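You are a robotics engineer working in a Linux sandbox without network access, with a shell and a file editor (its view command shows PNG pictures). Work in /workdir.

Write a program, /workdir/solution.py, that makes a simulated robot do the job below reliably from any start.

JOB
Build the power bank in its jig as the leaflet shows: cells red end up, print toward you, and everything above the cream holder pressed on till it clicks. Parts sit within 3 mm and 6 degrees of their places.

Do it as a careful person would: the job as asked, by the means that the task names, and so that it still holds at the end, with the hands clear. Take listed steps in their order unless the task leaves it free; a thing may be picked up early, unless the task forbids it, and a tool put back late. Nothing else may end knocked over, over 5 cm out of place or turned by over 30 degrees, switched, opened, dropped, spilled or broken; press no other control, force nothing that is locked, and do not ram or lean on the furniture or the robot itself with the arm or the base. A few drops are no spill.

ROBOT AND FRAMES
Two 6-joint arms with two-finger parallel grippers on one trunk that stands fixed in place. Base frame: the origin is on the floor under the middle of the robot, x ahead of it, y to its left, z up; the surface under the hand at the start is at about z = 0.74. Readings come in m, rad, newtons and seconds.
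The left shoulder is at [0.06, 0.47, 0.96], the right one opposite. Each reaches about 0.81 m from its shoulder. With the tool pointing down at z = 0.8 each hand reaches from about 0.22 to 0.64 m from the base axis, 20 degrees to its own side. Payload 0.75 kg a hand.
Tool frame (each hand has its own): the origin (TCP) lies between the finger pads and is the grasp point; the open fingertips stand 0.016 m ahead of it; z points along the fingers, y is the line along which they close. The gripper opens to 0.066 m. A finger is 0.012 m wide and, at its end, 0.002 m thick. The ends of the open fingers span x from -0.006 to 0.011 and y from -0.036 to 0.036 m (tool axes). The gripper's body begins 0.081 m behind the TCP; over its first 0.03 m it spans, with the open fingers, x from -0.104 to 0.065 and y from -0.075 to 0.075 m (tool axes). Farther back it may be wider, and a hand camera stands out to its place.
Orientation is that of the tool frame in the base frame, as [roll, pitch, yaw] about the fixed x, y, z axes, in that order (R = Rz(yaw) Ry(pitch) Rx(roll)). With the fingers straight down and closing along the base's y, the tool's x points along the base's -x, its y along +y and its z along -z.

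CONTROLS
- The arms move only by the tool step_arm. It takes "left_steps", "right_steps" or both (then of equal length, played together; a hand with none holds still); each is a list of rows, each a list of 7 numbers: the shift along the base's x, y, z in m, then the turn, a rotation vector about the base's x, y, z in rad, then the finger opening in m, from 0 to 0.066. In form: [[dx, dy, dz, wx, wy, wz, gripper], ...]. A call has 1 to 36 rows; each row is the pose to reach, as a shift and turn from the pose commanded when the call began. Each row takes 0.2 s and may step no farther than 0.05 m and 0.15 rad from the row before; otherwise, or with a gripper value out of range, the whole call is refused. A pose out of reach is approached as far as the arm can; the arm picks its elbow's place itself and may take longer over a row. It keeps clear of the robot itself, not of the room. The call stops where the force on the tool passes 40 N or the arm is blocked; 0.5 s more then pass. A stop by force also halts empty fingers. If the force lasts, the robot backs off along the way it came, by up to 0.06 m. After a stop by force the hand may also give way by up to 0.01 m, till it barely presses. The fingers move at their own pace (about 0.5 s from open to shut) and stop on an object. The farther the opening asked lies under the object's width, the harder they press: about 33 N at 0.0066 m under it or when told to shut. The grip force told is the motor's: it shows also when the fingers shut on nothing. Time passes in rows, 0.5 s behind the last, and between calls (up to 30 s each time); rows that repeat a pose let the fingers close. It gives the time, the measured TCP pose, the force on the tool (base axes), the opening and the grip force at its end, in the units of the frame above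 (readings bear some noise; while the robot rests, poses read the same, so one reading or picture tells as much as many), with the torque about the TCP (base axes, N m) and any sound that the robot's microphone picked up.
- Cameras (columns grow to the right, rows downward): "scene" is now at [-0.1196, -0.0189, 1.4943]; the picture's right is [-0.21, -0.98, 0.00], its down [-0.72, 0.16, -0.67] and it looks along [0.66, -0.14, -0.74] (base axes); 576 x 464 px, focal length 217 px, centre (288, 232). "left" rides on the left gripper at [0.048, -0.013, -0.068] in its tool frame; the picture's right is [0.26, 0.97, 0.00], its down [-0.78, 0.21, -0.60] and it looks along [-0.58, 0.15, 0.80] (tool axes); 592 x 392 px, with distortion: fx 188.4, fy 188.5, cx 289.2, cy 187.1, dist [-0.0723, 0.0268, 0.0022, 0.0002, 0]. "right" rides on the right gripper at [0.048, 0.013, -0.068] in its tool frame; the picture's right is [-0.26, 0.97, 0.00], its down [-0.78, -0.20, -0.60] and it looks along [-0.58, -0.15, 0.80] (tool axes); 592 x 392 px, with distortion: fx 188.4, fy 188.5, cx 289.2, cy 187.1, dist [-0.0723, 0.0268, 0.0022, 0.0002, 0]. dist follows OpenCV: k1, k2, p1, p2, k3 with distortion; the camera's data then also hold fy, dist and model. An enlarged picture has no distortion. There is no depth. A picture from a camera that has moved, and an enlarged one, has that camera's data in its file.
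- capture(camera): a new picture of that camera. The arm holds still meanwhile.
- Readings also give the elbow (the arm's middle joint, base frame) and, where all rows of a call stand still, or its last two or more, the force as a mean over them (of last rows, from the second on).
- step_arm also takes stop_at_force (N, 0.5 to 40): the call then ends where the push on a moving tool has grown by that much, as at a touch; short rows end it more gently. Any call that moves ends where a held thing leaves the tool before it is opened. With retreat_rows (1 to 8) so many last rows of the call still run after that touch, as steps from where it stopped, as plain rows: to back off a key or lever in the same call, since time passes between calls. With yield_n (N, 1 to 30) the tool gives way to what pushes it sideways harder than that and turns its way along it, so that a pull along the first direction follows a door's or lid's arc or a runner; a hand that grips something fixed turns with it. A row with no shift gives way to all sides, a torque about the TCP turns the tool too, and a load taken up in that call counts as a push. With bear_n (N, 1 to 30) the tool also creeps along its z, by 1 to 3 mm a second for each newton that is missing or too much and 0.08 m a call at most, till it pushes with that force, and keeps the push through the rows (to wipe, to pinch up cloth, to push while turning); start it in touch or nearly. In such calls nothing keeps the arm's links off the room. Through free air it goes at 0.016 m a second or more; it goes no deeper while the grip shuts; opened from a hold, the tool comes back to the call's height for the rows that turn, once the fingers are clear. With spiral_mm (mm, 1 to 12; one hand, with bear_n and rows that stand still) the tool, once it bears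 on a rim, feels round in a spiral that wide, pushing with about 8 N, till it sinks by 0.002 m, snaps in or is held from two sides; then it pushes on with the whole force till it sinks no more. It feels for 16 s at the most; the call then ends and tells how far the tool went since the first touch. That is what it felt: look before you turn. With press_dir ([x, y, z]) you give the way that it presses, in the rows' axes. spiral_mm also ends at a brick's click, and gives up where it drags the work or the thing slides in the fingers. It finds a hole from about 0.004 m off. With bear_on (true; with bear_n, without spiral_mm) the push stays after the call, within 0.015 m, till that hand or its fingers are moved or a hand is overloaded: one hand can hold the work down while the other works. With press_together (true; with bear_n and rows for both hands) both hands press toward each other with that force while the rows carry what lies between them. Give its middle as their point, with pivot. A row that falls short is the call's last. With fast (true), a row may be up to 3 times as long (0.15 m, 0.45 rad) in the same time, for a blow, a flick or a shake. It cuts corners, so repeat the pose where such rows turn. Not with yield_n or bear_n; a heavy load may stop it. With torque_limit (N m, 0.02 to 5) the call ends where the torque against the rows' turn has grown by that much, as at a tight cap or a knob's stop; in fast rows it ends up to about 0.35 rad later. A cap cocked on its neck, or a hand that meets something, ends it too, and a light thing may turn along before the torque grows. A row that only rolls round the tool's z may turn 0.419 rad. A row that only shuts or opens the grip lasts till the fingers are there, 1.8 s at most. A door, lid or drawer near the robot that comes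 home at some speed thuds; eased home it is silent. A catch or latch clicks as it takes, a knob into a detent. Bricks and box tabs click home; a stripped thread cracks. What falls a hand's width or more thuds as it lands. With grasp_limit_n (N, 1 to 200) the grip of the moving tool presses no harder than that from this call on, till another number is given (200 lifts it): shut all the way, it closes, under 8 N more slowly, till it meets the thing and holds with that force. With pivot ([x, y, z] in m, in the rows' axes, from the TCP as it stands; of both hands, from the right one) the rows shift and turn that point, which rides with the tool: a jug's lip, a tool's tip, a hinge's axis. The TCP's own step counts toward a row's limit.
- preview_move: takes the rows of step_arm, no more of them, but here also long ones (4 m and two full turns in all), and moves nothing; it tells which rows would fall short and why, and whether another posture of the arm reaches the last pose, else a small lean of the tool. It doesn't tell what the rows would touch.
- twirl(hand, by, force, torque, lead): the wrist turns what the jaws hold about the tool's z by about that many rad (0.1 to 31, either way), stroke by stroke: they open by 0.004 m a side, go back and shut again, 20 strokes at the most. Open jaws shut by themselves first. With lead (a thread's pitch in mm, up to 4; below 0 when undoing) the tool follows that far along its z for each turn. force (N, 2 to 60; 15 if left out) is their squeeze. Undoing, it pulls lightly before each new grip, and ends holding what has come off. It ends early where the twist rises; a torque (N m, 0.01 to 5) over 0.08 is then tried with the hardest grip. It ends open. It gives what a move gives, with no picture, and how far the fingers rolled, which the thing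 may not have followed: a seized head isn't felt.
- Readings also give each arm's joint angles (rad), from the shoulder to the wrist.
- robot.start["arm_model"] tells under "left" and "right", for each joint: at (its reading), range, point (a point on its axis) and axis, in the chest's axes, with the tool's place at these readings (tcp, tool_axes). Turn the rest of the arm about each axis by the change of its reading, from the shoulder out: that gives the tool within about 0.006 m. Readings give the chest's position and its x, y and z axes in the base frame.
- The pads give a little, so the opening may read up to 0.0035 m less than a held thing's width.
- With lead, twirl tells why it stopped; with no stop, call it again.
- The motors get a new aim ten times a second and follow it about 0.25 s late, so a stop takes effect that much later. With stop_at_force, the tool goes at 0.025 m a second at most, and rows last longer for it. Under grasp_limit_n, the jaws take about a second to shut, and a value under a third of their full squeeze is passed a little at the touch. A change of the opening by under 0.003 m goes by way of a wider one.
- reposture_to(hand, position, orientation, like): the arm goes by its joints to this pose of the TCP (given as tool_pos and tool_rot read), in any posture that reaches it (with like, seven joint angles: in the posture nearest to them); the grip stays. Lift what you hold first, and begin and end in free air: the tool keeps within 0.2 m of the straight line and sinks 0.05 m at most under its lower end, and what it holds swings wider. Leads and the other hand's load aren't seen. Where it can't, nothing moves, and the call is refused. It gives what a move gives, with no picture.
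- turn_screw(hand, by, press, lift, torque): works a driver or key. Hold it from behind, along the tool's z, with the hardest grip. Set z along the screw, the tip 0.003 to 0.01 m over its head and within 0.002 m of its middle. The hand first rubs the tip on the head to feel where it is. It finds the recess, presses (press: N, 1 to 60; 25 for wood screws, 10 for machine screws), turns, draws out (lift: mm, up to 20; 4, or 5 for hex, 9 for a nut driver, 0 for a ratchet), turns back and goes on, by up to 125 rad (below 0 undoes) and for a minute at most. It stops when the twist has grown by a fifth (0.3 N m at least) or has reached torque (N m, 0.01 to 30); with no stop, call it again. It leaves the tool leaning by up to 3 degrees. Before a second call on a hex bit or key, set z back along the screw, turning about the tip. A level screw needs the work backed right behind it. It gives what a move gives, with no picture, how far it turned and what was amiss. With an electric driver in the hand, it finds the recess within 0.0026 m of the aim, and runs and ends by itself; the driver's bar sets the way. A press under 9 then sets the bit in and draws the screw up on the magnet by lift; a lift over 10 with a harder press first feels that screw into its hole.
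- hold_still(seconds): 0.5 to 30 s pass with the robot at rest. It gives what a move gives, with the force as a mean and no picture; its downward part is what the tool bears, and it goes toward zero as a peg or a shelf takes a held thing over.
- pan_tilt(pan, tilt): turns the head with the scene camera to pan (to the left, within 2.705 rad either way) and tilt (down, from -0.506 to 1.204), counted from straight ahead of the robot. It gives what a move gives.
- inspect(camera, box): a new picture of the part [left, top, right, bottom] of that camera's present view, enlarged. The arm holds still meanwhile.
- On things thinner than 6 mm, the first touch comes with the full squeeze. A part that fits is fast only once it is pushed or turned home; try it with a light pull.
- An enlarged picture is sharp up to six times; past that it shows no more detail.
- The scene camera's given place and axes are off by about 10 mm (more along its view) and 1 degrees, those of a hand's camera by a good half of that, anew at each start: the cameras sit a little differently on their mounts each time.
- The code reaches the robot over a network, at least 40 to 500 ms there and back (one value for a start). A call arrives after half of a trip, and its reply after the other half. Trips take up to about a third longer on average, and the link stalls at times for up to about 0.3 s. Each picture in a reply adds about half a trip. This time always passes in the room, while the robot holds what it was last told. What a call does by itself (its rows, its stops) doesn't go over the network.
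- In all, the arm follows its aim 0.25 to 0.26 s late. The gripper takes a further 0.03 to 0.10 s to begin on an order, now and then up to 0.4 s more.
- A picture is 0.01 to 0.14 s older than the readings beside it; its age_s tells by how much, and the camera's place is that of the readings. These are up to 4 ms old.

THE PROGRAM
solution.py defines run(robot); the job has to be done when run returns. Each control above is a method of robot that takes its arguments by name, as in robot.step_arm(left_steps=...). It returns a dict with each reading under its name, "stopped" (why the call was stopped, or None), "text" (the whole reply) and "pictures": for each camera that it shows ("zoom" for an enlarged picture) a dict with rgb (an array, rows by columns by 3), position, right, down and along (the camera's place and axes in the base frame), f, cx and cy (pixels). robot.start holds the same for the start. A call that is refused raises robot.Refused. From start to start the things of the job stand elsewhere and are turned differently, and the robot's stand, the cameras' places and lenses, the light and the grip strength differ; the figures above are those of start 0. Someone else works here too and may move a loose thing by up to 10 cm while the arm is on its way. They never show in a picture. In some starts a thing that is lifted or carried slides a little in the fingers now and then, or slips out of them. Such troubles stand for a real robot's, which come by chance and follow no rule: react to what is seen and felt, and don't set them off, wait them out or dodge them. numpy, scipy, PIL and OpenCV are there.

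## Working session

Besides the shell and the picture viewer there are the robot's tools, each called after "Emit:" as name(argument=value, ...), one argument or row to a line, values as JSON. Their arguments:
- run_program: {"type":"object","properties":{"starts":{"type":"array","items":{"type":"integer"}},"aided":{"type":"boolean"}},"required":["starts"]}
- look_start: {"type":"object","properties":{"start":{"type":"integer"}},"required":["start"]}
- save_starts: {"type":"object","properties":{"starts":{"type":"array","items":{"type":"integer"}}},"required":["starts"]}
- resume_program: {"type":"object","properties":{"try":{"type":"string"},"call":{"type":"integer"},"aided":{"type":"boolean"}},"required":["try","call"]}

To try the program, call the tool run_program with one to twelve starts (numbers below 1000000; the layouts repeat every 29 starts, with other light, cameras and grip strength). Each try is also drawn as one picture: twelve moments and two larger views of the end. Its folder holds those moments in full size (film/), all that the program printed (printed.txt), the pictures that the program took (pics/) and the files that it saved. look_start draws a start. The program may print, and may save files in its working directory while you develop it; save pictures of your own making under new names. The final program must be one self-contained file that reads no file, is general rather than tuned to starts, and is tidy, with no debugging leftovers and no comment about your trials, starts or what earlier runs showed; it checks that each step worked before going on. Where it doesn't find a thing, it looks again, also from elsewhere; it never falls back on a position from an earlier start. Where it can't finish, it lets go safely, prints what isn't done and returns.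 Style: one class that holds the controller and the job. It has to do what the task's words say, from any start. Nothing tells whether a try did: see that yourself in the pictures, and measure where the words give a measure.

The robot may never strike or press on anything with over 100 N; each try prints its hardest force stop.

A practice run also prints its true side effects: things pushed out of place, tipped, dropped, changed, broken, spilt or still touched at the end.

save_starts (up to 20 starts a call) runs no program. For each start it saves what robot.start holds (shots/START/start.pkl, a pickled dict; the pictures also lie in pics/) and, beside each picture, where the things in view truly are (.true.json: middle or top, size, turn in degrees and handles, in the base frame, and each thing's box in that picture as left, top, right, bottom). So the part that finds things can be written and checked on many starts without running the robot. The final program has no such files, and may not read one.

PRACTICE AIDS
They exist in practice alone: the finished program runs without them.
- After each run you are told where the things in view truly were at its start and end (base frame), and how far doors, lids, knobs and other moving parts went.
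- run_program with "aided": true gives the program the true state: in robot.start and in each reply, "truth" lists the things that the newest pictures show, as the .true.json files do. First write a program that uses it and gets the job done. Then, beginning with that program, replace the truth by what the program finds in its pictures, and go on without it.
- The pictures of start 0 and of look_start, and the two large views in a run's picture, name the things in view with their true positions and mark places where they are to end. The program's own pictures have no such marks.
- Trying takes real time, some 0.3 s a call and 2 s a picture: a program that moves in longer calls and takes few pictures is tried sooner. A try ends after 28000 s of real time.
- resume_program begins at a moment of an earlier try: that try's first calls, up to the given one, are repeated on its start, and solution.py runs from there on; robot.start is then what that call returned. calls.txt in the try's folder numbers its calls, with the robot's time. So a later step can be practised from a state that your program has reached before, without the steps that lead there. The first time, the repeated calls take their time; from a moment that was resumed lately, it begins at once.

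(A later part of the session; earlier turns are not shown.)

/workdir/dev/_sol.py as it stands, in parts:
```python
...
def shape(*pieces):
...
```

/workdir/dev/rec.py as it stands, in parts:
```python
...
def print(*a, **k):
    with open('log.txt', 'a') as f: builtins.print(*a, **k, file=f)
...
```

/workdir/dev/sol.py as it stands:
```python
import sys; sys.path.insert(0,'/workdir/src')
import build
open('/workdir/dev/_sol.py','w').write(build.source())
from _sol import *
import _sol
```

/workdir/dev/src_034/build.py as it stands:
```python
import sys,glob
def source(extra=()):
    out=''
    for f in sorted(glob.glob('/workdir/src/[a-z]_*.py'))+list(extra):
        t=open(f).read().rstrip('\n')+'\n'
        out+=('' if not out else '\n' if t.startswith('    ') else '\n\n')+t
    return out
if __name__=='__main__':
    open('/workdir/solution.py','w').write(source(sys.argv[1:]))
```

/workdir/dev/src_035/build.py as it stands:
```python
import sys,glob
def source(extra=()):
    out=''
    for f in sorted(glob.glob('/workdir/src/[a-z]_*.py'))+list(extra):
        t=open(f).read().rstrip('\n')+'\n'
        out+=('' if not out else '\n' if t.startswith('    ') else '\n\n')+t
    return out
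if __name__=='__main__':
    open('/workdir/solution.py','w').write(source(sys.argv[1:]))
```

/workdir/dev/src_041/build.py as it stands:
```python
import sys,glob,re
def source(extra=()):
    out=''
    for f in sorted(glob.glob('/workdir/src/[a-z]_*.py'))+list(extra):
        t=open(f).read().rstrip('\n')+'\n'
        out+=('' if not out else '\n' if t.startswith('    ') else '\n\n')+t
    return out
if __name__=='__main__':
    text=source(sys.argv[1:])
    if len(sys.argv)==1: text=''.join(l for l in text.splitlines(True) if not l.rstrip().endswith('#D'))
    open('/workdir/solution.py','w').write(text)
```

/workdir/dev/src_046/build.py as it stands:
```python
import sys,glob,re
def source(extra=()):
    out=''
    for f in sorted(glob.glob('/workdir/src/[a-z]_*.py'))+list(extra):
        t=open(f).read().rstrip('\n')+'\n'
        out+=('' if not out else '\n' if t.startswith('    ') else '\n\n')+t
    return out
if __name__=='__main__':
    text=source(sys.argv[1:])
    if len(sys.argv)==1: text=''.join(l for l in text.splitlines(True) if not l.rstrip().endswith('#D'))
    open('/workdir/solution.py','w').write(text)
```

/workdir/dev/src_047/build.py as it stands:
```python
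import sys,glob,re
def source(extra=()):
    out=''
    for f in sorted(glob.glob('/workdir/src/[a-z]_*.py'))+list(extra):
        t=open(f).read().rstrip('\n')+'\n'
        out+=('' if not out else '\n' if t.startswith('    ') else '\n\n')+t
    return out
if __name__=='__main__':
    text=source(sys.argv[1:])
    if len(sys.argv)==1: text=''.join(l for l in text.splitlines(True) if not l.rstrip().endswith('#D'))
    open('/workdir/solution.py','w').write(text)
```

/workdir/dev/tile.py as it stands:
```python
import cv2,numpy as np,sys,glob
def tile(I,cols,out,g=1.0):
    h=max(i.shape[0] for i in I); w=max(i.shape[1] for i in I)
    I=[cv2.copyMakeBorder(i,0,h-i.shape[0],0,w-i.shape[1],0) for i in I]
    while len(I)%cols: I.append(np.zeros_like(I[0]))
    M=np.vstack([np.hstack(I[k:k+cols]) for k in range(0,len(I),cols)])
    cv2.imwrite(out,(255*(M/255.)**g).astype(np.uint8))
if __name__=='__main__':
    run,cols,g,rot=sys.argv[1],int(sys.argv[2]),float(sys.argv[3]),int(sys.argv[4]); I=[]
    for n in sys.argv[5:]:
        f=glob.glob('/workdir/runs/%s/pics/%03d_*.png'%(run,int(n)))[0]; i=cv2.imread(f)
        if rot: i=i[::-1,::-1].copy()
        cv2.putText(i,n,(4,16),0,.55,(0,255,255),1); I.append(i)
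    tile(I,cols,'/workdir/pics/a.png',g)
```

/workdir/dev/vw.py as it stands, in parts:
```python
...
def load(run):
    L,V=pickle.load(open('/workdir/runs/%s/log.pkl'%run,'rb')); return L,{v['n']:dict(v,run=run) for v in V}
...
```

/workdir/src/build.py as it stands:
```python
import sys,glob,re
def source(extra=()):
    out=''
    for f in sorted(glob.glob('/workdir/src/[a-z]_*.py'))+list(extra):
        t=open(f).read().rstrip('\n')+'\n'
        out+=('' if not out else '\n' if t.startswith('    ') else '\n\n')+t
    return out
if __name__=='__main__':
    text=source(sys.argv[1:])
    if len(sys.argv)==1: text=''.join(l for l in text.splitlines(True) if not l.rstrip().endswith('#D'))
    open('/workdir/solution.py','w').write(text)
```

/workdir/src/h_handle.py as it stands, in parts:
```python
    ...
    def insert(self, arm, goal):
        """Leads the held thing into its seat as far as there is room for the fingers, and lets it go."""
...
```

```bash
cd /workdir/dev; cat > /tmp/a7.py <<'EOF'
import sys,pickle,glob; sys.path.insert(0,'/workdir/dev')
from vw import *
for d in sorted(glob.glob('/workdir/runs/047_*')):
    run=d.split('/')[-1]
    L,V=load(run)
    last={}
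    for e in L:
        for t in e.get('truth',[]):
            if 'lid' in t['name'] or 'shell' in t['name']: last[t['name']]=t
    print(run,[{k:v for k,v in t.items() if k not in('box','handles')} for t in last.values()])
L,V=load('047_start416')
for e in L:
    if 1014<=e['n']<=1027 or 1220<=e['n']<=1227: print(e['n'],e.get('name'),e.get('right_tool_pos'),e.get('right_force'),np.round(e.get('right_joint angles',[0]),2),str(e.get('stopped'))[:30])
EOF
./py /tmp/a7.py | cut -c1-420
```

```text
047_start406 [{'name': 'grey case shell', 'centre': [0.622, -0.065, 0.796], 'size': [0.124, 0.076, 0.088], 'yaw': -90.0, 'tilt': 0, 'foot_top_z': [0.752, 0.84]}, {'name': 'black case lid', 'centre': [0.623, -0.065, 0.847], 'size': [0.124, 0.076, 0.022], 'yaw': -90.0, 'tilt': 0, 'foot_top_z': [0.836, 0.858]}]
047_start407 [{'name': 'grey case shell', 'centre': [0.623, -0.066, 0.796], 'size': [0.124, 0.076, 0.088], 'yaw': -90.0, 'tilt': 0, 'foot_top_z': [0.752, 0.84]}, {'name': 'black case lid', 'centre': [0.623, -0.066, 0.845], 'size': [0.124, 0.076, 0.022], 'yaw': -90.0, 'tilt': 0, 'foot_top_z': [0.834, 0.856]}]
047_start408 [{'name': 'grey case shell', 'centre': [0.622, -0.065, 0.796], 'size': [0.124, 0.076, 0.088], 'yaw': -90.0, 'tilt': 0, 'foot_top_z': [0.752, 0.84]}, {'name': 'black case lid', 'centre': [0.622, -0.065, 0.845], 'size': [0.124, 0.076, 0.022], 'yaw': -90.0, 'tilt': 0, 'foot_top_z': [0.834, 0.856]}]
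047_start409 [{'name': 'grey case shell', 'centre': [0.623, -0.066, 0.796], 'size': [0.124, 0.076, 0.088], 'yaw': -90.0, 'tilt': 0, 'foot_top_z': [0.752, 0.84]}, {'name': 'black case lid', 'centre': [0.623, -0.066, 0.845], 'size': [0.124, 0.076, 0.022], 'yaw': -90.0, 'tilt': 0, 'foot_top_z': [0.834, 0.856]}]
047_start413 [{'name': 'grey case shell', 'centre': [0.623, -0.066, 0.796], 'size': [0.124, 0.076, 0.088], 'yaw': -90.0, 'tilt': 0, 'foot_top_z': [0.752, 0.84]}, {'name': 'black case lid', 'centre': [0.623, -0.066, 0.845], 'size': [0.124, 0.076, 0.022], 'yaw': -90.0, 'tilt': 0, 'foot_top_z': [0.834, 0.856]}]
047_start415 [{'name': 'grey case shell', 'centre': [0.528, -0.225, 0.792], 'size': [0.124, 0.076, 0.088], 'yaw': -43.0, 'tilt': 0, 'foot_top_z': [0.748, 0.836]}, {'name': 'black case lid', 'centre': [0.55, -0.4, 0.756], 'size': [0.124, 0.076, 0.022], 'yaw': 13.0, 'tilt': 6, 'foot_top_z': [0.739, 0.772]}]
047_start416 [{'name': 'grey case shell', 'centre': [0.623, -0.065, 0.796], 'size': [0.124, 0.076, 0.088], 'yaw': -89.0, 'tilt': 0, 'foot_top_z': [0.752, 0.84]}, {'name': 'black case lid', 'centre': [0.623, -0.065, 0.847], 'size': [0.124, 0.076, 0.022], 'yaw': -89.0, 'tilt': 0, 'foot_top_z': [0.836, 0.858]}]
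047_start417 [{'name': 'grey case shell', 'centre': [0.623, -0.065, 0.796], 'size': [0.124, 0.076, 0.088], 'yaw': -90.0, 'tilt': 0, 'foot_top_z': [0.752, 0.84]}, {'name': 'black case lid', 'centre': [0.623, -0.065, 0.845], 'size': [0.124, 0.076, 0.022], 'yaw': -90.0, 'tilt': 0, 'foot_top_z': [0.834, 0.856]}]
047_start418 [{'name': 'grey case shell', 'centre': [0.623, -0.065, 0.796], 'size': [0.124, 0.076, 0.088], 'yaw': -89.0, 'tilt': 0, 'foot_top_z': [0.752, 0.84]}, {'name': 'black case lid', 'centre': [0.623, -0.065, 0.845], 'size': [0.124, 0.076, 0.022], 'yaw': -89.0, 'tilt': 0, 'foot_top_z': [0.834, 0.856]}]
047_start419 [{'name': 'grey case shell', 'centre': [0.623, -0.064, 0.796], 'size': [0.124, 0.076, 0.088], 'yaw': -90.0, 'tilt': 0, 'foot_top_z': [0.752, 0.84]}, {'name': 'black case lid', 'centre': [0.623, -0.064, 0.845], 'size': [0.124, 0.076, 0.022], 'yaw': -90.0, 'tilt': 0, 'foot_top_z': [0.834, 0.856]}]
047_start424 [{'name': 'grey case shell', 'centre': [0.623, -0.066, 0.796], 'size': [0.124, 0.076, 0.088], 'yaw': -90.0, 'tilt': 0, 'foot_top_z': [0.752, 0.84]}, {'name': 'black case lid', 'centre': [0.623, -0.066, 0.845], 'size': [0.124, 0.076, 0.022], 'yaw': -90.0, 'tilt': 0, 'foot_top_z': [0.834, 0.856]}]
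047_start433 [{'name': 'grey case shell', 'centre': [0.622, 0.035, 0.796], 'size': [0.124, 0.076, 0.088], 'yaw': -90.0, 'tilt': 0, 'foot_top_z': [0.752, 0.84]}, {'name': 'black case lid', 'centre': [0.622, 0.034, 0.847], 'size': [0.124, 0.076, 0.022], 'yaw': -90.0, 'tilt': 0, 'foot_top_z': [0.836, 0.858]}]
1014 None [0.6226, -0.0618, 0.8838] [8.9, 4.7, 2.8] [ 0.45  1.13  0.    0.5   0.78  1.07 -1.33] None
1015 None [0.6226, -0.0618, 0.8838] [8.6, 3.4, 3.6] [ 0.45  1.13  0.    0.5   0.78  1.07 -1.33] None
1016 None None None [0] None
1017 None None None [0] None
1018 None [0.6256, -0.0593, 0.8961] [-23.3, -11.2, 3.2] [ 0.45  1.16  0.    0.41  0.77  1.11 -1.31] None
1019 None [0.6244, -0.0596, 0.8767] [13.6, 5.1, 4.6] [ 0.45  1.18  0.    0.44  0.78  1.09 -1.31] None
1020 None [0.6248, -0.0577, 0.8917] [-6.9, -3.7, -2.3] [ 0.45  1.16  0.    0.42  0.77  1.1  -1.32] None
1021 None [0.6238, -0.0581, 0.8849] [-15.8, -7.2, 4.0] [ 0.45  1.17  0.    0.43  0.78  1.09 -1.31] None
1022 None [0.6262, -0.0569, 0.8968] [-7.5, -2.9, 7.0] [ 0.45  1.16  0.    0.4   0.77  1.1  -1.3 ] None
1023 None [0.6249, -0.0584, 0.8939] [-9.9, -5.1, 6.3] [ 0.45  1.17  0.    0.4   0.76  1.11 -1.3 ] None
1024 None [0.624, -0.0584, 0.8902] [-16.5, -6.8, 7.5] [ 0.45  1.17  0.    0.41  0.76  1.11 -1.3 ] None
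1025 None [0.6244, -0.0589, 0.8854] [-29.1, -12.8, 6.1] [ 0.45  1.17  0.    0.43  0.77  1.09 -1.32] None
1026 None [0.6268, -0.0576, 0.9015] [7.1, 3.1, 1.2] [ 0.45  1.16  0.    0.39  0.76  1.11 -1.3 ] stopped in row 2 (right hand):
1027 None [0.6266, -0.0577, 0.9011] [3.8, 2.5, 1.3] [ 0.45  1.16  0.    0.4   0.76  1.11 -1.3 ] None
1220 None [0.6212, -0.0431, 0.8844] [3.6, 2.2, 1.9] [ 0.49  1.11  0.    0.55  0.77  0.97 -1.36] None
1221 None [0.6211, -0.043, 0.8842] [2.9, 1.9, 2.3] [ 0.49  1.11  0.    0.55  0.77  0.97 -1.36] None
1222 None None None [0] None
1223 None None None [0] None
1224 None [0.6216, -0.0393, 0.8898] [-21.2, -9.3, 3.5] [ 0.47  1.17  0.    0.45  0.87  1.03 -1.43] None
1225 None [0.622, -0.0414, 0.8859] [-14.2, -5.9, 4.2] [ 0.46  1.18  0.    0.45  0.87  1.03 -1.43] None
1226 None [0.6264, -0.039, 0.914] [-0.8, 0.3, 0.2] [ 0.46  1.16  0.    0.4   0.87  1.05 -1.42] stopped in row 2 (right hand):
1227 None [0.6264, -0.039, 0.9141] [0.5, 0.2, 1.1] [ 0.46  1.16  0.    0.4   0.87  1.05 -1.42] None
```

```bash
cd /workdir/src; python3 build.py; cd ..; python3 -m py_compile solution.py && wc -l solution.py; grep -n "trace\|robot\.n\b\|robot\.last\|tell(\|pic\.n\b\|print(\|#D\|open(" solution.py; head -40 solution.py; cat > /tmp/chk.py <<'EOF'
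import ast,builtins,sys
src=open('/workdir/solution.py').read(); t=ast.parse(src)
glob={n.name for n in t.body if isinstance(n,(ast.FunctionDef,ast.ClassDef))}
for n in ast.walk(t):
    if isinstance(n,(ast.Import,ast.ImportFrom)): glob|={(a.asname or a.name).split('.')[0] for a in n.names}
for n in t.body:
    if not isinstance(n,(ast.FunctionDef,ast.ClassDef)):
        glob|={x.id for x in ast.walk(n) if isinstance(x,ast.Name) and isinstance(x.ctx,ast.Store)}
used=set()
def funcs(b):
    for n in b:
        if isinstance(n,ast.FunctionDef): yield n
        elif isinstance(n,ast.ClassDef): yield from funcs(n.body)
for f in funcs(t.body):
    st={x.id for x in ast.walk(f) if isinstance(x,ast.Name) and isinstance(x.ctx,ast.Store)}|{a.arg for x in ast.walk(f) if isinstance(x,ast.arguments) for a in x.args+x.kwonlyargs+[y for y in (x.vararg,x.kwarg) if y]}|{x.name for x in ast.walk(f) if isinstance(x,(ast.FunctionDef,ast.ExceptHandler)) and x.name}
    ld={x.id for x in ast.walk(f) if isinstance(x,ast.Name) and isinstance(x.ctx,ast.Load)}
    if ld-st-glob-set(dir(builtins)): print('undefined',f.name,ld-st-glob-set(dir(builtins)))
    if st-ld-{f.name,'self','_'}: print('unused local',f.name,st-ld-{f.name,'self','_'})
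ld={x.id for x in ast.walk(t) if isinstance(x,ast.Name) and isinstance(x.ctx,ast.Load)}
print('unused globals',glob-ld)
at={x.attr for x in ast.walk(t) if isinstance(x,ast.Attribute)}
ms={f.name for c in t.body if isinstance(c,ast.ClassDef) for f in funcs(c.body)}
print('unused methods',ms-at)
sa={x.attr for x in ast.walk(t) if isinstance(x,ast.Attribute) and isinstance(x.value,ast.Name) and x.value.id=='self' and isinstance(x.ctx,ast.Load)}
ss={x.attr for x in ast.walk(t) if isinstance(x,ast.Attribute) and isinstance(x.value,ast.Name) and x.value.id=='self' and isinstance(x.ctx,ast.Store)}
print('unknown self attrs',sa-ss-ms, 'never read',ss-sa)
EOF
python3 /tmp/chk.py; rm -rf __pycache__; cp -r src dev/src_048; mkdir -p /tmp/keep; mv runs/047_* /tmp/keep/; du -sh /workdir
```

```text
2455 solution.py
2394:                    print("Snag: %s." % snag)
2419:            print("Snag: %s." % snag)
2444:            print("Giving up: %s." % snag)
2447:            print("Not done: no %s in place." % ", ".join(part.name for part, _ in self.to_do()))
2449:            print("Not done: %d of the parts in place did not click." % self.owed)
2451:            print("The power bank is built.")
"""Builds the power bank in its jig."""
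from contextlib import suppress
from types import SimpleNamespace as Record

import cv2
import numpy as np
from scipy.optimize import least_squares
from scipy.spatial import ConvexHull
from scipy.spatial.transform import Rotation

MM = 1e-3
DEG = np.pi / 180
EYE = np.eye(4)
X, Y, Z = np.eye(3)


# ---------------------------------------------------------------- poses
# Poses are 4 x 4 matrices; most helpers also take stacks of them.

def unit(v):
    v = np.asarray(v, float)
    return v / np.maximum(np.linalg.norm(v, axis=-1, keepdims=True), 1e-12)


def turn(rotvec):
    rotvec = np.asarray(rotvec, float)
    return Rotation.from_rotvec(rotvec.reshape(-1, 3)).as_matrix().reshape(rotvec.shape + (3,))


def pose(rot=np.eye(3), at=(0, 0, 0)):
    rot, at = np.asarray(rot), np.asarray(at, float)
    m = np.zeros(np.broadcast_shapes(rot.shape[:-2], at.shape[:-1]) + (4, 4))
    m[..., :3, :3], m[..., :3, 3], m[..., 3, 3] = rot, at, 1
    return m


def inverse(m):
    back = np.swapaxes(m[..., :3, :3], -1, -2)
    return pose(back, -(back @ m[..., :3, 3:])[..., 0])

unused globals {'run'}
unused methods {'__init__'}
unknown self attrs set() never read set()
141M	/workdir
```

Emit:
run_program(
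  starts=[439,440,441,443,444,449,450,451,452,454,455,456],
  aided=false,
)

```text
start 439: the program ran to its end; ended at 2382 s after 1546 calls; force stops 13, the hardest at 40 N; side effects: none; picture: runs/048_start439/film.png
truly, at the start (base frame, m): teal battery cell middle [0.458, 0.326, 0.78], turned -139.0 degrees; teal battery cell middle [0.448, 0.243, 0.78], turned 130.0 degrees; teal battery cell middle [0.448, 0.191, 0.78], turned 170.0 degrees; teal battery cell middle [0.332, 0.131, 0.772], turned 120.0 degrees; teal battery cell middle [0.546, 0.315, 0.78], turned -75.0 degrees; teal battery cell middle [0.701, 0.275, 0.78], turned 11.0 degrees; teal battery cell middle [0.513, 0.191, 0.78], turned -30.0 degrees; teal battery cell middle [0.559, 0.136, 0.78], turned -28.0 degrees; cream cell holder middle [0.608, 0.27, 0.763], turned -90.0 degrees; red contact rail middle [0.511, 0.002, 0.754], turned 75.0 degrees; red contact rail middle [0.549, -0.014, 0.754], turned 90.0 degrees; green charge board middle [0.364, -0.071, 0.752], turned -98.0 degrees; white charge display middle [0.35, -0.263, 0.748], turned -1.0 degrees; grey case shell middle [0.583, -0.23, 0.792], turned -77.0 degrees; black case lid middle [0.495, -0.388, 0.759], turned -46.0 degrees; white dust plug middle [0.524, -0.113, 0.758], turned -32.0 degrees
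truly, at the end (base frame, m): teal battery cell middle [0.645, -0.053, 0.784], turned 98.0 degrees; teal battery cell middle [0.645, -0.079, 0.784], turned -13.0 degrees; teal battery cell middle [0.601, -0.026, 0.784], turned 103.0 degrees; teal battery cell middle [0.645, -0.026, 0.784], turned 65.0 degrees; teal battery cell middle [0.645, -0.105, 0.784], turned 111.0 degrees; teal battery cell middle [0.601, -0.105, 0.784], turned 140.0 degrees; teal battery cell middle [0.6, -0.052, 0.784], turned -150.0 degrees; teal battery cell middle [0.601, -0.078, 0.784], turned 125.0 degrees; cream cell holder middle [0.622, -0.066, 0.812], turned 90.0 degrees; red contact rail middle [0.644, -0.066, 0.816], turned 89.0 degrees; red contact rail middle [0.6, -0.066, 0.816], turned 90.0 degrees; green charge board middle [0.622, -0.066, 0.827], turned -90.0 degrees; white charge display middle [0.623, -0.09, 0.832], turned -90.0 degrees; grey case shell middle [0.622, -0.066, 0.796], turned -90.0 degrees; black case lid middle [0.622, -0.066, 0.845], turned -90.0 degrees; orange button cap middle [0.623, -0.107, 0.841], turned -164.0 degrees
Snag: the way leads out of reach.
Snag: the right arm was stopped.
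Snag: the right arm was stopped.
Snag: the right arm was stopped.
Snag: the right arm was stopped.
Snag: the right arm was stopped.
Snag: the right arm was stopped.
Snag: the right arm was stopped.
Snag: the right arm was stopped.
Snag: the right arm was stopped.
Snag: the right arm was stopped.
Snag: the right arm was stopped.
Snag: the right arm was stopped.
Snag: something came loose under the plug.
Snag: the right arm was stopped.
Snag: the plug does not go home.
The power bank is built.

start 440: the program ran to its end; ended at 2212 s after 1202 calls; force stops 0; side effects: none; picture: runs/048_start440/film.png
truly, at the start (base frame, m): teal battery cell middle [0.474, 0.35, 0.772], turned 130.0 degrees; teal battery cell middle [0.448, 0.243, 0.78], turned 130.0 degrees; teal battery cell middle [0.448, 0.191, 0.78], turned 170.0 degrees; teal battery cell middle [0.362, 0.122, 0.772], turned 93.0 degrees; teal battery cell middle [0.513, 0.295, 0.78], turned -110.0 degrees; teal battery cell middle [0.678, 0.276, 0.78], turned 30.0 degrees; teal battery cell middle [0.549, 0.155, 0.78], turned 148.0 degrees; teal battery cell middle [0.513, 0.139, 0.78], turned 10.0 degrees; cream cell holder middle [0.608, 0.27, 0.763], turned -90.0 degrees; red contact rail middle [0.723, 0.193, 0.754], turned 144.0 degrees; red contact rail middle [0.352, 0.176, 0.75], turned 152.0 degrees; green charge board middle [0.523, -0.039, 0.761], turned -2.0 degrees; white charge display middle [0.362, -0.379, 0.748], turned 66.0 degrees; grey case shell middle [0.556, -0.252, 0.792], turned -1.0 degrees; black case lid middle [0.671, -0.427, 0.759], turned -10.0 degrees; orange button cap middle [0.337, -0.078, 0.747], turned 68.0 degrees
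truly, at the end (base frame, m): teal battery cell middle [0.645, -0.078, 0.784], turned -22.0 degrees; teal battery cell middle [0.601, -0.027, 0.784], turned 151.0 degrees; teal battery cell middle [0.601, -0.053, 0.784], turned 51.0 degrees; teal battery cell middle [0.645, -0.027, 0.784], turned 69.0 degrees; teal battery cell middle [0.646, -0.104, 0.784], turned 113.0 degrees; teal battery cell middle [0.602, -0.104, 0.784], turned 162.0 degrees; teal battery cell middle [0.601, -0.079, 0.784], turned 54.0 degrees; teal battery cell middle [0.645, -0.053, 0.784], turned -19.0 degrees; cream cell holder middle [0.623, -0.066, 0.812], turned 90.0 degrees; red contact rail middle [0.645, -0.065, 0.816], turned 89.0 degrees; red contact rail middle [0.601, -0.066, 0.816], turned 90.0 degrees; green charge board middle [0.623, -0.066, 0.827], turned -89.0 degrees; white charge display middle [0.624, -0.09, 0.832], turned -90.0 degrees; grey case shell middle [0.623, -0.066, 0.796], turned -90.0 degrees; black case lid middle [0.623, -0.066, 0.845], turned -90.0 degrees; orange button cap middle [0.624, -0.107, 0.842], turned -11.0 degrees
Snag: the display is not where it was.
The power bank is built.

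start 441: the program ran to its end; ended at 1903 s after 1202 calls; force stops 0; side effects: none; picture: runs/048_start441/film.png
truly, at the start (base frame, m): teal battery cell middle [0.582, 0.378, 0.772], turned 7.0 degrees; teal battery cell middle [0.448, 0.243, 0.78], turned 130.0 degrees; teal battery cell middle [0.448, 0.191, 0.78], turned 170.0 degrees; teal battery cell middle [0.329, 0.13, 0.772], turned -180.0 degrees; teal battery cell middle [0.694, 0.284, 0.78], turned 103.0 degrees; teal battery cell middle [0.513, 0.243, 0.78], turned -70.0 degrees; teal battery cell middle [0.513, 0.191, 0.78], turned -30.0 degrees; teal battery cell middle [0.556, 0.123, 0.78], turned -125.0 degrees; cream cell holder middle [0.608, 0.27, 0.763], turned -90.0 degrees; red contact rail middle [0.509, -0.099, 0.754], turned -68.0 degrees; red contact rail middle [0.616, 0.032, 0.754], turned 9.0 degrees; green charge board middle [0.375, 0.034, 0.752], turned 101.0 degrees; white charge display middle [0.517, -0.23, 0.756], turned -14.0 degrees; grey case shell middle [0.636, -0.186, 0.792], turned -173.0 degrees; black case lid middle [0.49, -0.493, 0.757], turned -62.0 degrees; orange button cap middle [0.302, -0.177, 0.747], turned 102.0 degrees
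truly, at the end (base frame, m): teal battery cell middle [0.645, -0.104, 0.784], turned -173.0 degrees; teal battery cell middle [0.645, -0.052, 0.784], turned 2.0 degrees; teal battery cell middle [0.645, -0.078, 0.784], turned 24.0 degrees; teal battery cell middle [0.645, -0.026, 0.784], turned 126.0 degrees; teal battery cell middle [0.602, -0.104, 0.784], turned -23.0 degrees; teal battery cell middle [0.601, -0.027, 0.784], turned -33.0 degrees; teal battery cell middle [0.601, -0.053, 0.784], turned -132.0 degrees; teal battery cell middle [0.601, -0.078, 0.784], turned 32.0 degrees; cream cell holder middle [0.623, -0.065, 0.812], turned 90.0 degrees; red contact rail middle [0.601, -0.065, 0.816], turned -89.0 degrees; red contact rail middle [0.645, -0.065, 0.816], turned -91.0 degrees; green charge board middle [0.623, -0.065, 0.827], turned -90.0 degrees; white charge display middle [0.623, -0.089, 0.832], turned -86.0 degrees; grey case shell middle [0.623, -0.065, 0.796], turned -89.0 degrees; black case lid middle [0.623, -0.065, 0.845], turned -89.0 degrees; orange button cap middle [0.623, -0.107, 0.841], turned -11.0 degrees
The power bank is built.

start 443: the program ran to its end; ended at 2027 s after 1366 calls; force stops 0; side effects: none; picture: runs/048_start443/film.png
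truly, at the start (base frame, m): teal battery cell middle [0.462, 0.325, 0.78], turned -146.0 degrees; teal battery cell middle [0.375, 0.272, 0.749], turned 90.0 degrees; teal battery cell middle [0.358, 0.191, 0.772], turned 56.0 degrees; teal battery cell middle [0.388, 0.123, 0.772], turned 136.0 degrees; teal battery cell middle [0.672, 0.295, 0.78], turned -104.0 degrees; teal battery cell middle [0.513, 0.243, 0.78], turned -70.0 degrees; teal battery cell middle [0.669, 0.171, 0.78], turned 128.0 degrees; teal battery cell middle [0.513, 0.139, 0.78], turned 10.0 degrees; cream cell holder middle [0.608, 0.27, 0.763], turned -90.0 degrees; red contact rail middle [0.37, 0.03, 0.75], turned 102.0 degrees; red contact rail middle [0.513, 0.051, 0.754], turned -72.0 degrees; green charge board middle [0.387, -0.092, 0.751], turned -70.0 degrees; white charge display middle [0.603, -0.284, 0.756], turned 105.0 degrees; grey case shell middle [0.371, -0.269, 0.788], turned -84.0 degrees; black case lid middle [0.547, -0.496, 0.756], turned 132.0 degrees; white dust plug middle [0.303, -0.404, 0.75], turned 76.0 degrees
truly, at the end (base frame, m): teal battery cell middle [0.6, -0.027, 0.784], turned -101.0 degrees; teal battery cell middle [0.601, -0.052, 0.784], turned 165.0 degrees; teal battery cell middle [0.645, -0.053, 0.784], turned 41.0 degrees; teal battery cell middle [0.644, -0.026, 0.784], turned 142.0 degrees; teal battery cell middle [0.601, -0.079, 0.784], turned 45.0 degrees; teal battery cell middle [0.645, -0.105, 0.784], turned 63.0 degrees; teal battery cell middle [0.601, -0.105, 0.784], turned -66.0 degrees; teal battery cell middle [0.645, -0.079, 0.784], turned 149.0 degrees; cream cell holder middle [0.622, -0.066, 0.812], turned 90.0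 degrees; red contact rail middle [0.6, -0.066, 0.816], turned 90.0 degrees; red contact rail middle [0.644, -0.066, 0.816], turned -91.0 degrees; green charge board middle [0.622, -0.066, 0.827], turned -90.0 degrees; white charge display middle [0.622, -0.09, 0.832], turned -90.0 degrees; grey case shell middle [0.622, -0.066, 0.796], turned -90.0 degrees; black case lid middle [0.622, -0.066, 0.845], turned -90.0 degrees; white dust plug middle [0.622, -0.05, 0.843], turned -87.0 degrees
Snag: something came loose under the lid.
Snag: the plug does not enter its seat.
The power bank is built.

start 444: the program ran to its end; ended at 2125 s after 1433 calls; force stops 0; side effects: none; picture: runs/048_start444/film.png
truly, at the start (base frame, m): teal battery cell middle [0.425, 0.482, 0.772], turned -153.0 degrees; teal battery cell middle [0.448, 0.343, 0.78], turned 130.0 degrees; teal battery cell middle [0.312, 0.25, 0.772], turned -66.0 degrees; teal battery cell middle [0.284, 0.134, 0.772], turned -3.0 degrees; teal battery cell middle [0.593, 0.485, 0.749], turned -176.0 degrees; teal battery cell middle [0.554, 0.37, 0.78], turned -101.0 degrees; teal battery cell middle [0.563, 0.248, 0.78], turned -6.0 degrees; teal battery cell middle [0.548, 0.213, 0.78], turned -95.0 degrees; cream cell holder middle [0.693, 0.417, 0.756], turned -115.0 degrees; red contact rail middle [0.487, 0.465, 0.756], turned 81.0 degrees; red contact rail middle [0.656, 0.287, 0.754], turned -178.0 degrees; green charge board middle [0.355, 0.115, 0.752], turned 77.0 degrees; white charge display middle [0.706, 0.207, 0.756], turned 87.0 degrees; grey case shell middle [0.552, -0.144, 0.792], turned -37.0 degrees; black case lid middle [0.55, -0.4, 0.756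], turned 13.0 degrees; orange button cap middle [0.452, -0.053, 0.755], turned -84.0 degrees
truly, at the end (base frame, m): teal battery cell middle [0.602, -0.004, 0.784], turned -159.0 degrees; teal battery cell middle [0.645, -0.005, 0.784], turned 146.0 degrees; teal battery cell middle [0.646, 0.073, 0.784], turned 9.0 degrees; teal battery cell middle [0.602, 0.022, 0.784], turned 68.0 degrees; teal battery cell middle [0.602, 0.073, 0.784], turned 65.0 degrees; teal battery cell middle [0.646, 0.047, 0.784], turned -156.0 degrees; teal battery cell middle [0.602, 0.047, 0.784], turned 8.0 degrees; teal battery cell middle [0.646, 0.021, 0.784], turned -157.0 degrees; cream cell holder middle [0.624, 0.035, 0.812], turned -89.0 degrees; red contact rail middle [0.602, 0.035, 0.816], turned 91.0 degrees; red contact rail middle [0.646, 0.034, 0.816], turned 92.0 degrees; green charge board middle [0.624, 0.034, 0.827], turned -89.0 degrees; white charge display middle [0.624, 0.01, 0.832], turned -89.0 degrees; grey case shell middle [0.624, 0.034, 0.796], turned -90.0 degrees; black case lid middle [0.624, 0.034, 0.845], turned -90.0 degrees; orange button cap middle [0.625, -0.007, 0.842], turned -1.0 degrees
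Snag: the cell slipped out of the fingers.
The power bank is built.

start 449: the program ran to its end; ended at 2479 s after 1697 calls; force stops 0; side effects: none; picture: runs/048_start449/film.png
truly, at the start (base frame, m): teal battery cell middle [0.564, 0.393, 0.772], turned -54.0 degrees; teal battery cell middle [0.448, 0.243, 0.78], turned 130.0 degrees; teal battery cell middle [0.448, 0.191, 0.78], turned 170.0 degrees; teal battery cell middle [0.433, 0.071, 0.78], turned 75.0 degrees; teal battery cell middle [0.546, 0.328, 0.78], turned 117.0 degrees; teal battery cell middle [0.698, 0.231, 0.78], turned -92.0 degrees; teal battery cell middle [0.513, 0.191, 0.78], turned -30.0 degrees; teal battery cell middle [0.513, 0.139, 0.78], turned 10.0 degrees; cream cell holder middle [0.608, 0.27, 0.763], turned -90.0 degrees; red contact rail middle [0.529, 0.067, 0.754], turned -14.0 degrees; red contact rail middle [0.361, 0.196, 0.75], turned 120.0 degrees; green charge board middle [0.356, -0.034, 0.752], turned 148.0 degrees; grey case shell middle [0.592, -0.235, 0.792], turned -140.0 degrees; black case lid middle [0.371, -0.286, 0.756], turned -74.0 degrees; white dust plug middle [0.483, -0.488, 0.75], turned -78.0 degrees; white dust plug middle [0.415, -0.423, 0.758], turned -154.0 degrees
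truly, at the end (base frame, m): teal battery cell middle [0.646, -0.104, 0.784], turned 166.0 degrees; teal battery cell middle [0.646, -0.051, 0.784], turned 9.0 degrees; teal battery cell middle [0.602, -0.026, 0.784], turned 122.0 degrees; teal battery cell middle [0.646, -0.026, 0.784], turned 27.0 degrees; teal battery cell middle [0.646, -0.078, 0.784], turned 11.0 degrees; teal battery cell middle [0.602, -0.104, 0.784], turned 96.0 degrees; teal battery cell middle [0.602, -0.052, 0.784], turned -108.0 degrees; teal battery cell middle [0.602, -0.078, 0.784], turned -159.0 degrees; cream cell holder middle [0.624, -0.064, 0.812], turned -90.0 degrees; red contact rail middle [0.646, -0.065, 0.816], turned -91.0 degrees; red contact rail middle [0.602, -0.065, 0.816], turned 90.0 degrees; green charge board middle [0.624, -0.065, 0.827], turned -89.0 degrees; white charge display middle [0.624, -0.089, 0.832], turned -90.0 degrees; grey case shell middle [0.337, -0.18, 0.782], turned -164.0 degrees; black case lid middle [0.341, -0.296, 0.751], turned -64.0 degrees; white dust plug middle [0.483, -0.488, 0.75], turned -78.0 degrees
Snag: the rail is not where it was.
Snag: the shell slipped out of the fingers.
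Snag: no shell is to be seen.
Snag: no shell is to be seen.
Snag: no shell is to be seen.
Snag: no shell is to be seen.
Snag: no shell is to be seen.
Snag: no shell is to be seen.
Snag: no shell is to be seen.
Snag: no shell is to be seen.
Snag: no shell is to be seen.
Not done: no shell, lid, button, plug, plug, plug in place.

start 450: the program ran to its end; ended at 2380 s after 1408 calls; force stops 0; side effects: none; picture: runs/048_start450/film.png
truly, at the start (base frame, m): teal battery cell middle [0.561, 0.397, 0.772], turned 141.0 degrees; teal battery cell middle [0.448, 0.243, 0.78], turned 130.0 degrees; teal battery cell middle [0.448, 0.191, 0.78], turned 170.0 degrees; teal battery cell middle [0.326, -0.083, 0.772], turned 168.0 degrees; teal battery cell middle [0.612, 0.393, 0.772], turned -143.0 degrees; teal battery cell middle [0.539, 0.25, 0.78], turned 143.0 degrees; teal battery cell middle [0.701, 0.186, 0.78], turned 160.0 degrees; teal battery cell middle [0.513, 0.139, 0.78], turned 10.0 degrees; cream cell holder middle [0.608, 0.27, 0.763], turned -90.0 degrees; red contact rail middle [0.37, 0.037, 0.75], turned 46.0 degrees; red contact rail middle [0.531, 0.031, 0.754], turned 130.0 degrees; green charge board middle [0.382, -0.118, 0.752], turned 92.0 degrees; white charge display middle [0.447, -0.324, 0.756], turned 82.0 degrees; grey case shell middle [0.557, -0.235, 0.792], turned 38.0 degrees; black case lid middle [0.459, -0.47, 0.758], turned 45.0 degrees; orange button cap middle [0.371, -0.233, 0.747], turned 134.0 degrees
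truly, at the end (base frame, m): teal battery cell middle [0.646, -0.103, 0.784], turned -23.0 degrees; teal battery cell middle [0.646, -0.051, 0.784], turned -20.0 degrees; teal battery cell middle [0.646, -0.077, 0.784], turned 40.0 degrees; teal battery cell middle [0.646, -0.025, 0.784], turned 124.0 degrees; teal battery cell middle [0.602, -0.051, 0.784], turned 79.0 degrees; teal battery cell middle [0.602, -0.025, 0.784], turned -172.0 degrees; teal battery cell middle [0.602, -0.103, 0.784], turned -26.0 degrees; cream cell holder middle [0.623, -0.064, 0.812], turned 90.0 degrees; red contact rail middle [0.601, -0.064, 0.816], turned 90.0 degrees; red contact rail middle [0.645, -0.064, 0.816], turned 89.0 degrees; green charge board middle [0.623, -0.064, 0.827], turned -90.0 degrees; white charge display middle [0.624, -0.088, 0.832], turned -87.0 degrees; grey case shell middle [0.623, -0.064, 0.796], turned -90.0 degrees; black case lid middle [0.623, -0.064, 0.845], turned -89.0 degrees; orange button cap middle [0.624, -0.106, 0.841], turned -5.0 degrees; white dust plug middle [0.624, -0.068, 0.843], turned -88.0 degrees
Snag: out of the right arm's reach.
The power bank is built.

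start 451: the program ran to its end; ended at 1706 s after 1225 calls; force stops 0; side effects: none; picture: runs/048_start451/film.png
truly, at the start (base frame, m): teal battery cell middle [0.448, 0.295, 0.78], turned 90.0 degrees; teal battery cell middle [0.474, 0.244, 0.78], turned -176.0 degrees; teal battery cell middle [0.359, 0.108, 0.772], turned -141.0 degrees; teal battery cell middle [0.421, -0.172, 0.78], turned 84.0 degrees; teal battery cell middle [0.513, 0.295, 0.78], turned -110.0 degrees; teal battery cell middle [0.544, 0.239, 0.78], turned 120.0 degrees; teal battery cell middle [0.513, 0.191, 0.78], turned -30.0 degrees; teal battery cell middle [0.546, 0.122, 0.78], turned 147.0 degrees; cream cell holder middle [0.608, 0.27, 0.763], turned -90.0 degrees; red contact rail middle [0.356, 0.194, 0.75], turned 171.0 degrees; red contact rail middle [0.399, -0.007, 0.753], turned -33.0 degrees; green charge board middle [0.442, -0.077, 0.76], turned -179.0 degrees; white charge display middle [0.47, -0.376, 0.756], turned 9.0 degrees; grey case shell middle [0.632, -0.211, 0.792], turned -174.0 degrees; black case lid middle [0.724, -0.382, 0.759], turned 108.0 degrees; orange button cap middle [0.51, -0.2, 0.755], turned -120.0 degrees
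truly, at the end (base frame, m): teal battery cell middle [0.645, -0.078, 0.784], turned -32.0 degrees; teal battery cell middle [0.645, -0.104, 0.784], turned 23.0 degrees; teal battery cell middle [0.645, -0.052, 0.784], turned 151.0 degrees; teal battery cell middle [0.645, -0.026, 0.784], turned 145.0 degrees; teal battery cell middle [0.601, -0.025, 0.784], turned -75.0 degrees; teal battery cell middle [0.601, -0.078, 0.784], turned -78.0 degrees; teal battery cell middle [0.601, -0.052, 0.784], turned 153.0 degrees; cream cell holder middle [0.623, -0.065, 0.812], turned 90.0 degrees; red contact rail middle [0.645, -0.065, 0.816], turned -91.0 degrees; red contact rail middle [0.601, -0.065, 0.816], turned -90.0 degrees; green charge board middle [0.623, -0.065, 0.827], turned -90.0 degrees; white charge display middle [0.623, -0.089, 0.832], turned -87.0 degrees; grey case shell middle [0.623, -0.065, 0.796], turned -90.0 degrees; black case lid middle [0.623, -0.065, 0.845], turned -90.0 degrees; orange button cap middle [0.623, -0.106, 0.842], turned -58.0 degrees; white dust plug middle [0.623, -0.028, 0.843], turned -90.0 degrees
Snag: the fingers missed the plug.
Snag: the plug was hard to take and has been shoved aside.
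The power bank is built.

start 452: the program ran to its end; ended at 1975 s after 1388 calls; force stops 0; side effects: none; picture: runs/048_start452/film.png
truly, at the start (base frame, m): teal battery cell middle [0.448, 0.295, 0.78], turned 90.0 degrees; teal battery cell middle [0.448, 0.243, 0.78], turned 130.0 degrees; teal battery cell middle [0.448, 0.191, 0.78], turned 170.0 degrees; teal battery cell middle [0.41, 0.068, 0.78], turned -114.0 degrees; teal battery cell middle [0.548, 0.32, 0.78], turned -112.0 degrees; teal battery cell middle [0.635, 0.208, 0.78], turned -69.0 degrees; teal battery cell middle [0.684, 0.168, 0.78], turned -71.0 degrees; teal battery cell middle [0.549, 0.128, 0.78], turned -121.0 degrees; cream cell holder middle [0.628, 0.309, 0.762], turned -103.0 degrees; red contact rail middle [0.367, 0.181, 0.75], turned 122.0 degrees; red contact rail middle [0.656, 0.068, 0.754], turned 31.0 degrees; green charge board middle [0.414, -0.004, 0.761], turned 5.0 degrees; grey case shell middle [0.388, -0.341, 0.79], turned 64.0 degrees; black case lid middle [0.608, -0.43, 0.759], turned 63.0 degrees; white dust plug middle [0.351, -0.154, 0.75], turned 117.0 degrees; white dust plug middle [0.546, -0.215, 0.758], turned 116.0 degrees
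truly, at the end (base frame, m): teal battery cell middle [0.646, -0.052, 0.784], turned -15.0 degrees; teal battery cell middle [0.646, -0.079, 0.784], turned 29.0 degrees; teal battery cell middle [0.602, -0.026, 0.784], turned 161.0 degrees; teal battery cell middle [0.646, -0.026, 0.784], turned -136.0 degrees; teal battery cell middle [0.646, -0.105, 0.784], turned 118.0 degrees; teal battery cell middle [0.602, -0.079, 0.784], turned 115.0 degrees; teal battery cell middle [0.602, -0.105, 0.784], turned 120.0 degrees; cream cell holder middle [0.624, -0.066, 0.812], turned -90.0 degrees; red contact rail middle [0.602, -0.066, 0.816], turned 90.0 degrees; red contact rail middle [0.646, -0.066, 0.816], turned -90.0 degrees; green charge board middle [0.624, -0.066, 0.827], turned -90.0 degrees; white charge display middle [0.624, -0.09, 0.832], turned -90.0 degrees; grey case shell middle [0.624, -0.066, 0.796], turned -90.0 degrees; black case lid middle [0.624, -0.066, 0.845], turned -90.0 degrees; orange button cap middle [0.623, -0.107, 0.842], turned -39.0 degrees; white dust plug middle [0.624, -0.049, 0.843], turned 92.0 degrees
Snag: the way leads out of reach.
Snag: the rail was hard to take and has been shoved aside.
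Snag: the display is not where it was.
Snag: the display was hard to take and has been shoved aside.
Snag: the shell sits the wrong way round.
Snag: the way leads out of reach.
The power bank is built.

start 454: the program ran to its end; ended at 1798 s after 1148 calls; force stops 0; side effects: none; picture: runs/048_start454/film.png
truly, at the start (base frame, m): teal battery cell middle [0.456, 0.407, 0.772], turned -40.0 degrees; teal battery cell middle [0.42, 0.26, 0.78], turned 67.0 degrees; teal battery cell middle [0.375, 0.147, 0.749], turned -90.0 degrees; teal battery cell middle [0.458, -0.158, 0.78], turned -170.0 degrees; teal battery cell middle [0.665, 0.289, 0.78], turned -2.0 degrees; teal battery cell middle [0.513, 0.243, 0.78], turned -70.0 degrees; teal battery cell middle [0.513, 0.191, 0.78], turned -30.0 degrees; teal battery cell middle [0.695, 0.131, 0.78], turned -157.0 degrees; cream cell holder middle [0.608, 0.27, 0.763], turned -90.0 degrees; red contact rail middle [0.534, 0.376, 0.75], turned 97.0 degrees; red contact rail middle [0.611, 0.079, 0.754], turned -114.0 degrees; green charge board middle [0.429, -0.065, 0.76], turned 21.0 degrees; white charge display middle [0.391, -0.329, 0.748], turned 58.0 degrees; grey case shell middle [0.577, -0.249, 0.792], turned -176.0 degrees; black case lid middle [0.569, -0.417, 0.759], turned 24.0 degrees; orange button cap middle [0.412, -0.494, 0.747], turned 25.0 degrees
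truly, at the end (base frame, m): teal battery cell middle [0.644, -0.105, 0.784], turned 75.0 degrees; teal battery cell middle [0.645, -0.079, 0.784], turned -34.0 degrees; teal battery cell middle [0.644, -0.053, 0.784], turned -99.0 degrees; teal battery cell middle [0.645, -0.027, 0.784], turned -95.0 degrees; teal battery cell middle [0.601, -0.053, 0.784], turned 141.0 degrees; teal battery cell middle [0.6, -0.079, 0.784], turned 156.0 degrees; teal battery cell middle [0.6, -0.027, 0.784], turned -97.0 degrees; teal battery cell middle [0.6, -0.104, 0.784], turned 20.0 degrees; cream cell holder middle [0.622, -0.066, 0.812], turned 90.0 degrees; red contact rail middle [0.6, -0.066, 0.816], turned 90.0 degrees; red contact rail middle [0.644, -0.066, 0.816], turned -90.0 degrees; green charge board middle [0.622, -0.066, 0.827], turned -89.0 degrees; white charge display middle [0.623, -0.09, 0.832], turned -90.0 degrees; grey case shell middle [0.622, -0.066, 0.796], turned -90.0 degrees; black case lid middle [0.622, -0.066, 0.845], turned -90.0 degrees; orange button cap middle [0.623, -0.107, 0.841], turned -110.0 degrees
Snag: the cell slipped out of the fingers.
Snag: the cell slipped out of the fingers.
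Snag: the rail was hard to take and has been shoved aside.
The power bank is built.

start 455: the program ran to its end; ended at 2132 s after 1461 calls; force stops 0; side effects: none; picture: runs/048_start455/film.png
truly, at the start (base frame, m): teal battery cell middle [0.448, 0.295, 0.78], turned 90.0 degrees; teal battery cell middle [0.448, 0.243, 0.78], turned 130.0 degrees; teal battery cell middle [0.349, 0.197, 0.772], turned 75.0 degrees; teal battery cell middle [0.425, -0.051, 0.78], turned 33.0 degrees; teal battery cell middle [0.688, 0.308, 0.78], turned 151.0 degrees; teal battery cell middle [0.513, 0.243, 0.78], turned -70.0 degrees; teal battery cell middle [0.487, 0.207, 0.78], turned 104.0 degrees; teal battery cell middle [0.67, 0.124, 0.78], turned -120.0 degrees; cream cell holder middle [0.608, 0.27, 0.763], turned -90.0 degrees; red contact rail middle [0.408, 0.244, 0.754], turned 100.0 degrees; red contact rail middle [0.682, 0.182, 0.754], turned -180.0 degrees; green charge board middle [0.519, 0.008, 0.76], turned -57.0 degrees; white charge display middle [0.39, -0.082, 0.749], turned -106.0 degrees; grey case shell middle [0.619, -0.211, 0.792], turned -140.0 degrees; black case lid middle [0.615, -0.396, 0.759], turned -2.0 degrees; white dust plug middle [0.526, 0.096, 0.758], turned 88.0 degrees
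truly, at the end (base frame, m): teal battery cell middle [0.645, -0.077, 0.784], turned -55.0 degrees; teal battery cell middle [0.601, -0.025, 0.784], turned 51.0 degrees; teal battery cell middle [0.645, -0.051, 0.784], turned 3.0 degrees; teal battery cell middle [0.645, -0.025, 0.784], turned -3.0 degrees; teal battery cell middle [0.601, -0.077, 0.784], turned 12.0 degrees; teal battery cell middle [0.601, -0.052, 0.784], turned -159.0 degrees; teal battery cell middle [0.645, -0.103, 0.784], turned -132.0 degrees; teal battery cell middle [0.6, -0.103, 0.784], turned 100.0 degrees; cream cell holder middle [0.623, -0.065, 0.812], turned 90.0 degrees; red contact rail middle [0.601, -0.064, 0.816], turned 90.0 degrees; red contact rail middle [0.645, -0.064, 0.816], turned 89.0 degrees; green charge board middle [0.623, -0.064, 0.827], turned -91.0 degrees; white charge display middle [0.622, -0.088, 0.832], turned -90.0 degrees; grey case shell middle [0.623, -0.064, 0.796], turned -90.0 degrees; black case lid middle [0.623, -0.064, 0.845], turned -90.0 degrees; orange button cap middle [0.622, -0.106, 0.842], turned -60.0 degrees
Snag: the rail is not where it was.
Snag: the way leads out of reach.
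Snag: the rail is not where it was.
Snag: the way leads out of reach.
The power bank is built.

start 456: the program ran to its end; ended at 1927 s after 1350 calls; force stops 0; side effects: none; picture: runs/048_start456/film.png
truly, at the start (base frame, m): teal battery cell middle [0.448, 0.295, 0.78], turned 90.0 degrees; teal battery cell middle [0.448, 0.243, 0.78], turned 130.0 degrees; teal battery cell middle [0.448, 0.191, 0.78], turned 170.0 degrees; teal battery cell middle [0.357, 0.169, 0.772], turned -110.0 degrees; teal battery cell middle [0.67, 0.368, 0.749], turned 174.0 degrees; teal battery cell middle [0.513, 0.243, 0.78], turned -70.0 degrees; teal battery cell middle [0.513, 0.191, 0.78], turned -30.0 degrees; teal battery cell middle [0.541, 0.128, 0.78], turned -50.0 degrees; cream cell holder middle [0.608, 0.27, 0.763], turned -90.0 degrees; red contact rail middle [0.692, 0.197, 0.754], turned 57.0 degrees; red contact rail middle [0.384, -0.018, 0.75], turned 75.0 degrees; green charge board middle [0.535, -0.05, 0.76], turned 58.0 degrees; white charge display middle [0.528, -0.188, 0.756], turned 10.0 degrees; grey case shell middle [0.609, -0.297, 0.792], turned -33.0 degrees; black case lid middle [0.362, -0.342, 0.755], turned 3.0 degrees; white dust plug middle [0.324, -0.079, 0.75], turned -40.0 degrees
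truly, at the end (base frame, m): teal battery cell middle [0.645, -0.051, 0.784], turned -8.0 degrees; teal battery cell middle [0.646, -0.078, 0.784], turned 39.0 degrees; teal battery cell middle [0.601, -0.026, 0.784], turned 135.0 degrees; teal battery cell middle [0.645, -0.026, 0.784], turned -136.0 degrees; teal battery cell middle [0.602, -0.105, 0.784], turned -121.0 degrees; teal battery cell middle [0.646, -0.103, 0.784], turned -168.0 degrees; teal battery cell middle [0.601, -0.052, 0.784], turned -153.0 degrees; cream cell holder middle [0.623, -0.065, 0.812], turned -90.0 degrees; red contact rail middle [0.645, -0.065, 0.816], turned -91.0 degrees; red contact rail middle [0.601, -0.065, 0.816], turned 90.0 degrees; green charge board middle [0.623, -0.065, 0.827], turned -89.0 degrees; white charge display middle [0.624, -0.089, 0.832], turned -88.0 degrees; grey case shell middle [0.623, -0.065, 0.796], turned -89.0 degrees; black case lid middle [0.623, -0.065, 0.845], turned -89.0 degrees; orange button cap middle [0.624, -0.106, 0.842], turned -153.0 degrees; white dust plug middle [0.622, -0.027, 0.844], turned -89.0 degrees
Snag: the cell slipped out of the fingers.
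Snag: the rail slipped out of the fingers.
Snag: the rail slipped out of the fingers.
Snag: the way leads out of reach.
Snag: the rail was hard to take and has been shoved aside.
The power bank is built.
```

```bash
cd /workdir; cp solution.py dev/solution_048.py; du -sh runs; ls runs/048_start449 runs/048_start449/film; ls runs/048_start449/pics | wc -l; head -5 runs/048_start449/calls.txt; tail -3 runs/048_start449/calls.txt
```

```text
1.2G	runs
runs/048_start449:
calls.txt
film
film.png
pics
printed.txt
solution.py

runs/048_start449/film:
00_0s.png
01_52s.png
02_147s.png
03_230s.png
04_357s.png
05_551s.png
06_840s.png
07_1039s.png
08_1280s.png
09_1575s.png
10_2045s.png
11_2479s.png
1230
1 2.0 s reposture_to
2 3.6 s reposture_to
3 3.8 s inspect
4 4.4 s inspect
5 5.9 s step_arm
1686 2476.1 s step_arm
1687 2477.5 s step_arm
1688 2478.5 s reposture_to
```

View /workdir/runs/048_start449/film.png

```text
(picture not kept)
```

```bash
cd /workdir/runs; ls 048_start439/pics | tail -6; cat > /tmp/m.py <<'EOF'
import glob,cv2,numpy as np,sys
ims=[]
for d in sorted(glob.glob('/workdir/runs/%s_*'%sys.argv[1])):
    fs=sorted(glob.glob(d+'/pics/*zoom*.png')+glob.glob(d+'/pics/*zoom*.jpg'),key=lambda f:int(f.split('/')[-1].split('_')[0]))
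    im=cv2.imread(fs[-1]); h,w=im.shape[:2]; s=420/max(h,w); im=cv2.resize(im,None,fx=s,fy=s,interpolation=cv2.INTER_AREA)
    c=np.zeros((330,420,3),np.uint8); c[:im.shape[0],:im.shape[1]]=im[:330]
    cv2.putText(c,d[-3:]+' '+fs[-1].split('/')[-1],(4,18),0,0.6,(0,255,255),2); ims.append(c)
while len(ims)%4: ims.append(ims[0]*0)
cv2.imwrite('/workdir/pics/a.png',np.vstack([np.hstack(ims[i:i+4]) for i in range(0,len(ims),4)]))
EOF
python3 /tmp/m.py 048
```

```text
976_zoom.json
976_zoom.png
981_zoom.json
981_zoom.png
999_zoom.json
999_zoom.png
```

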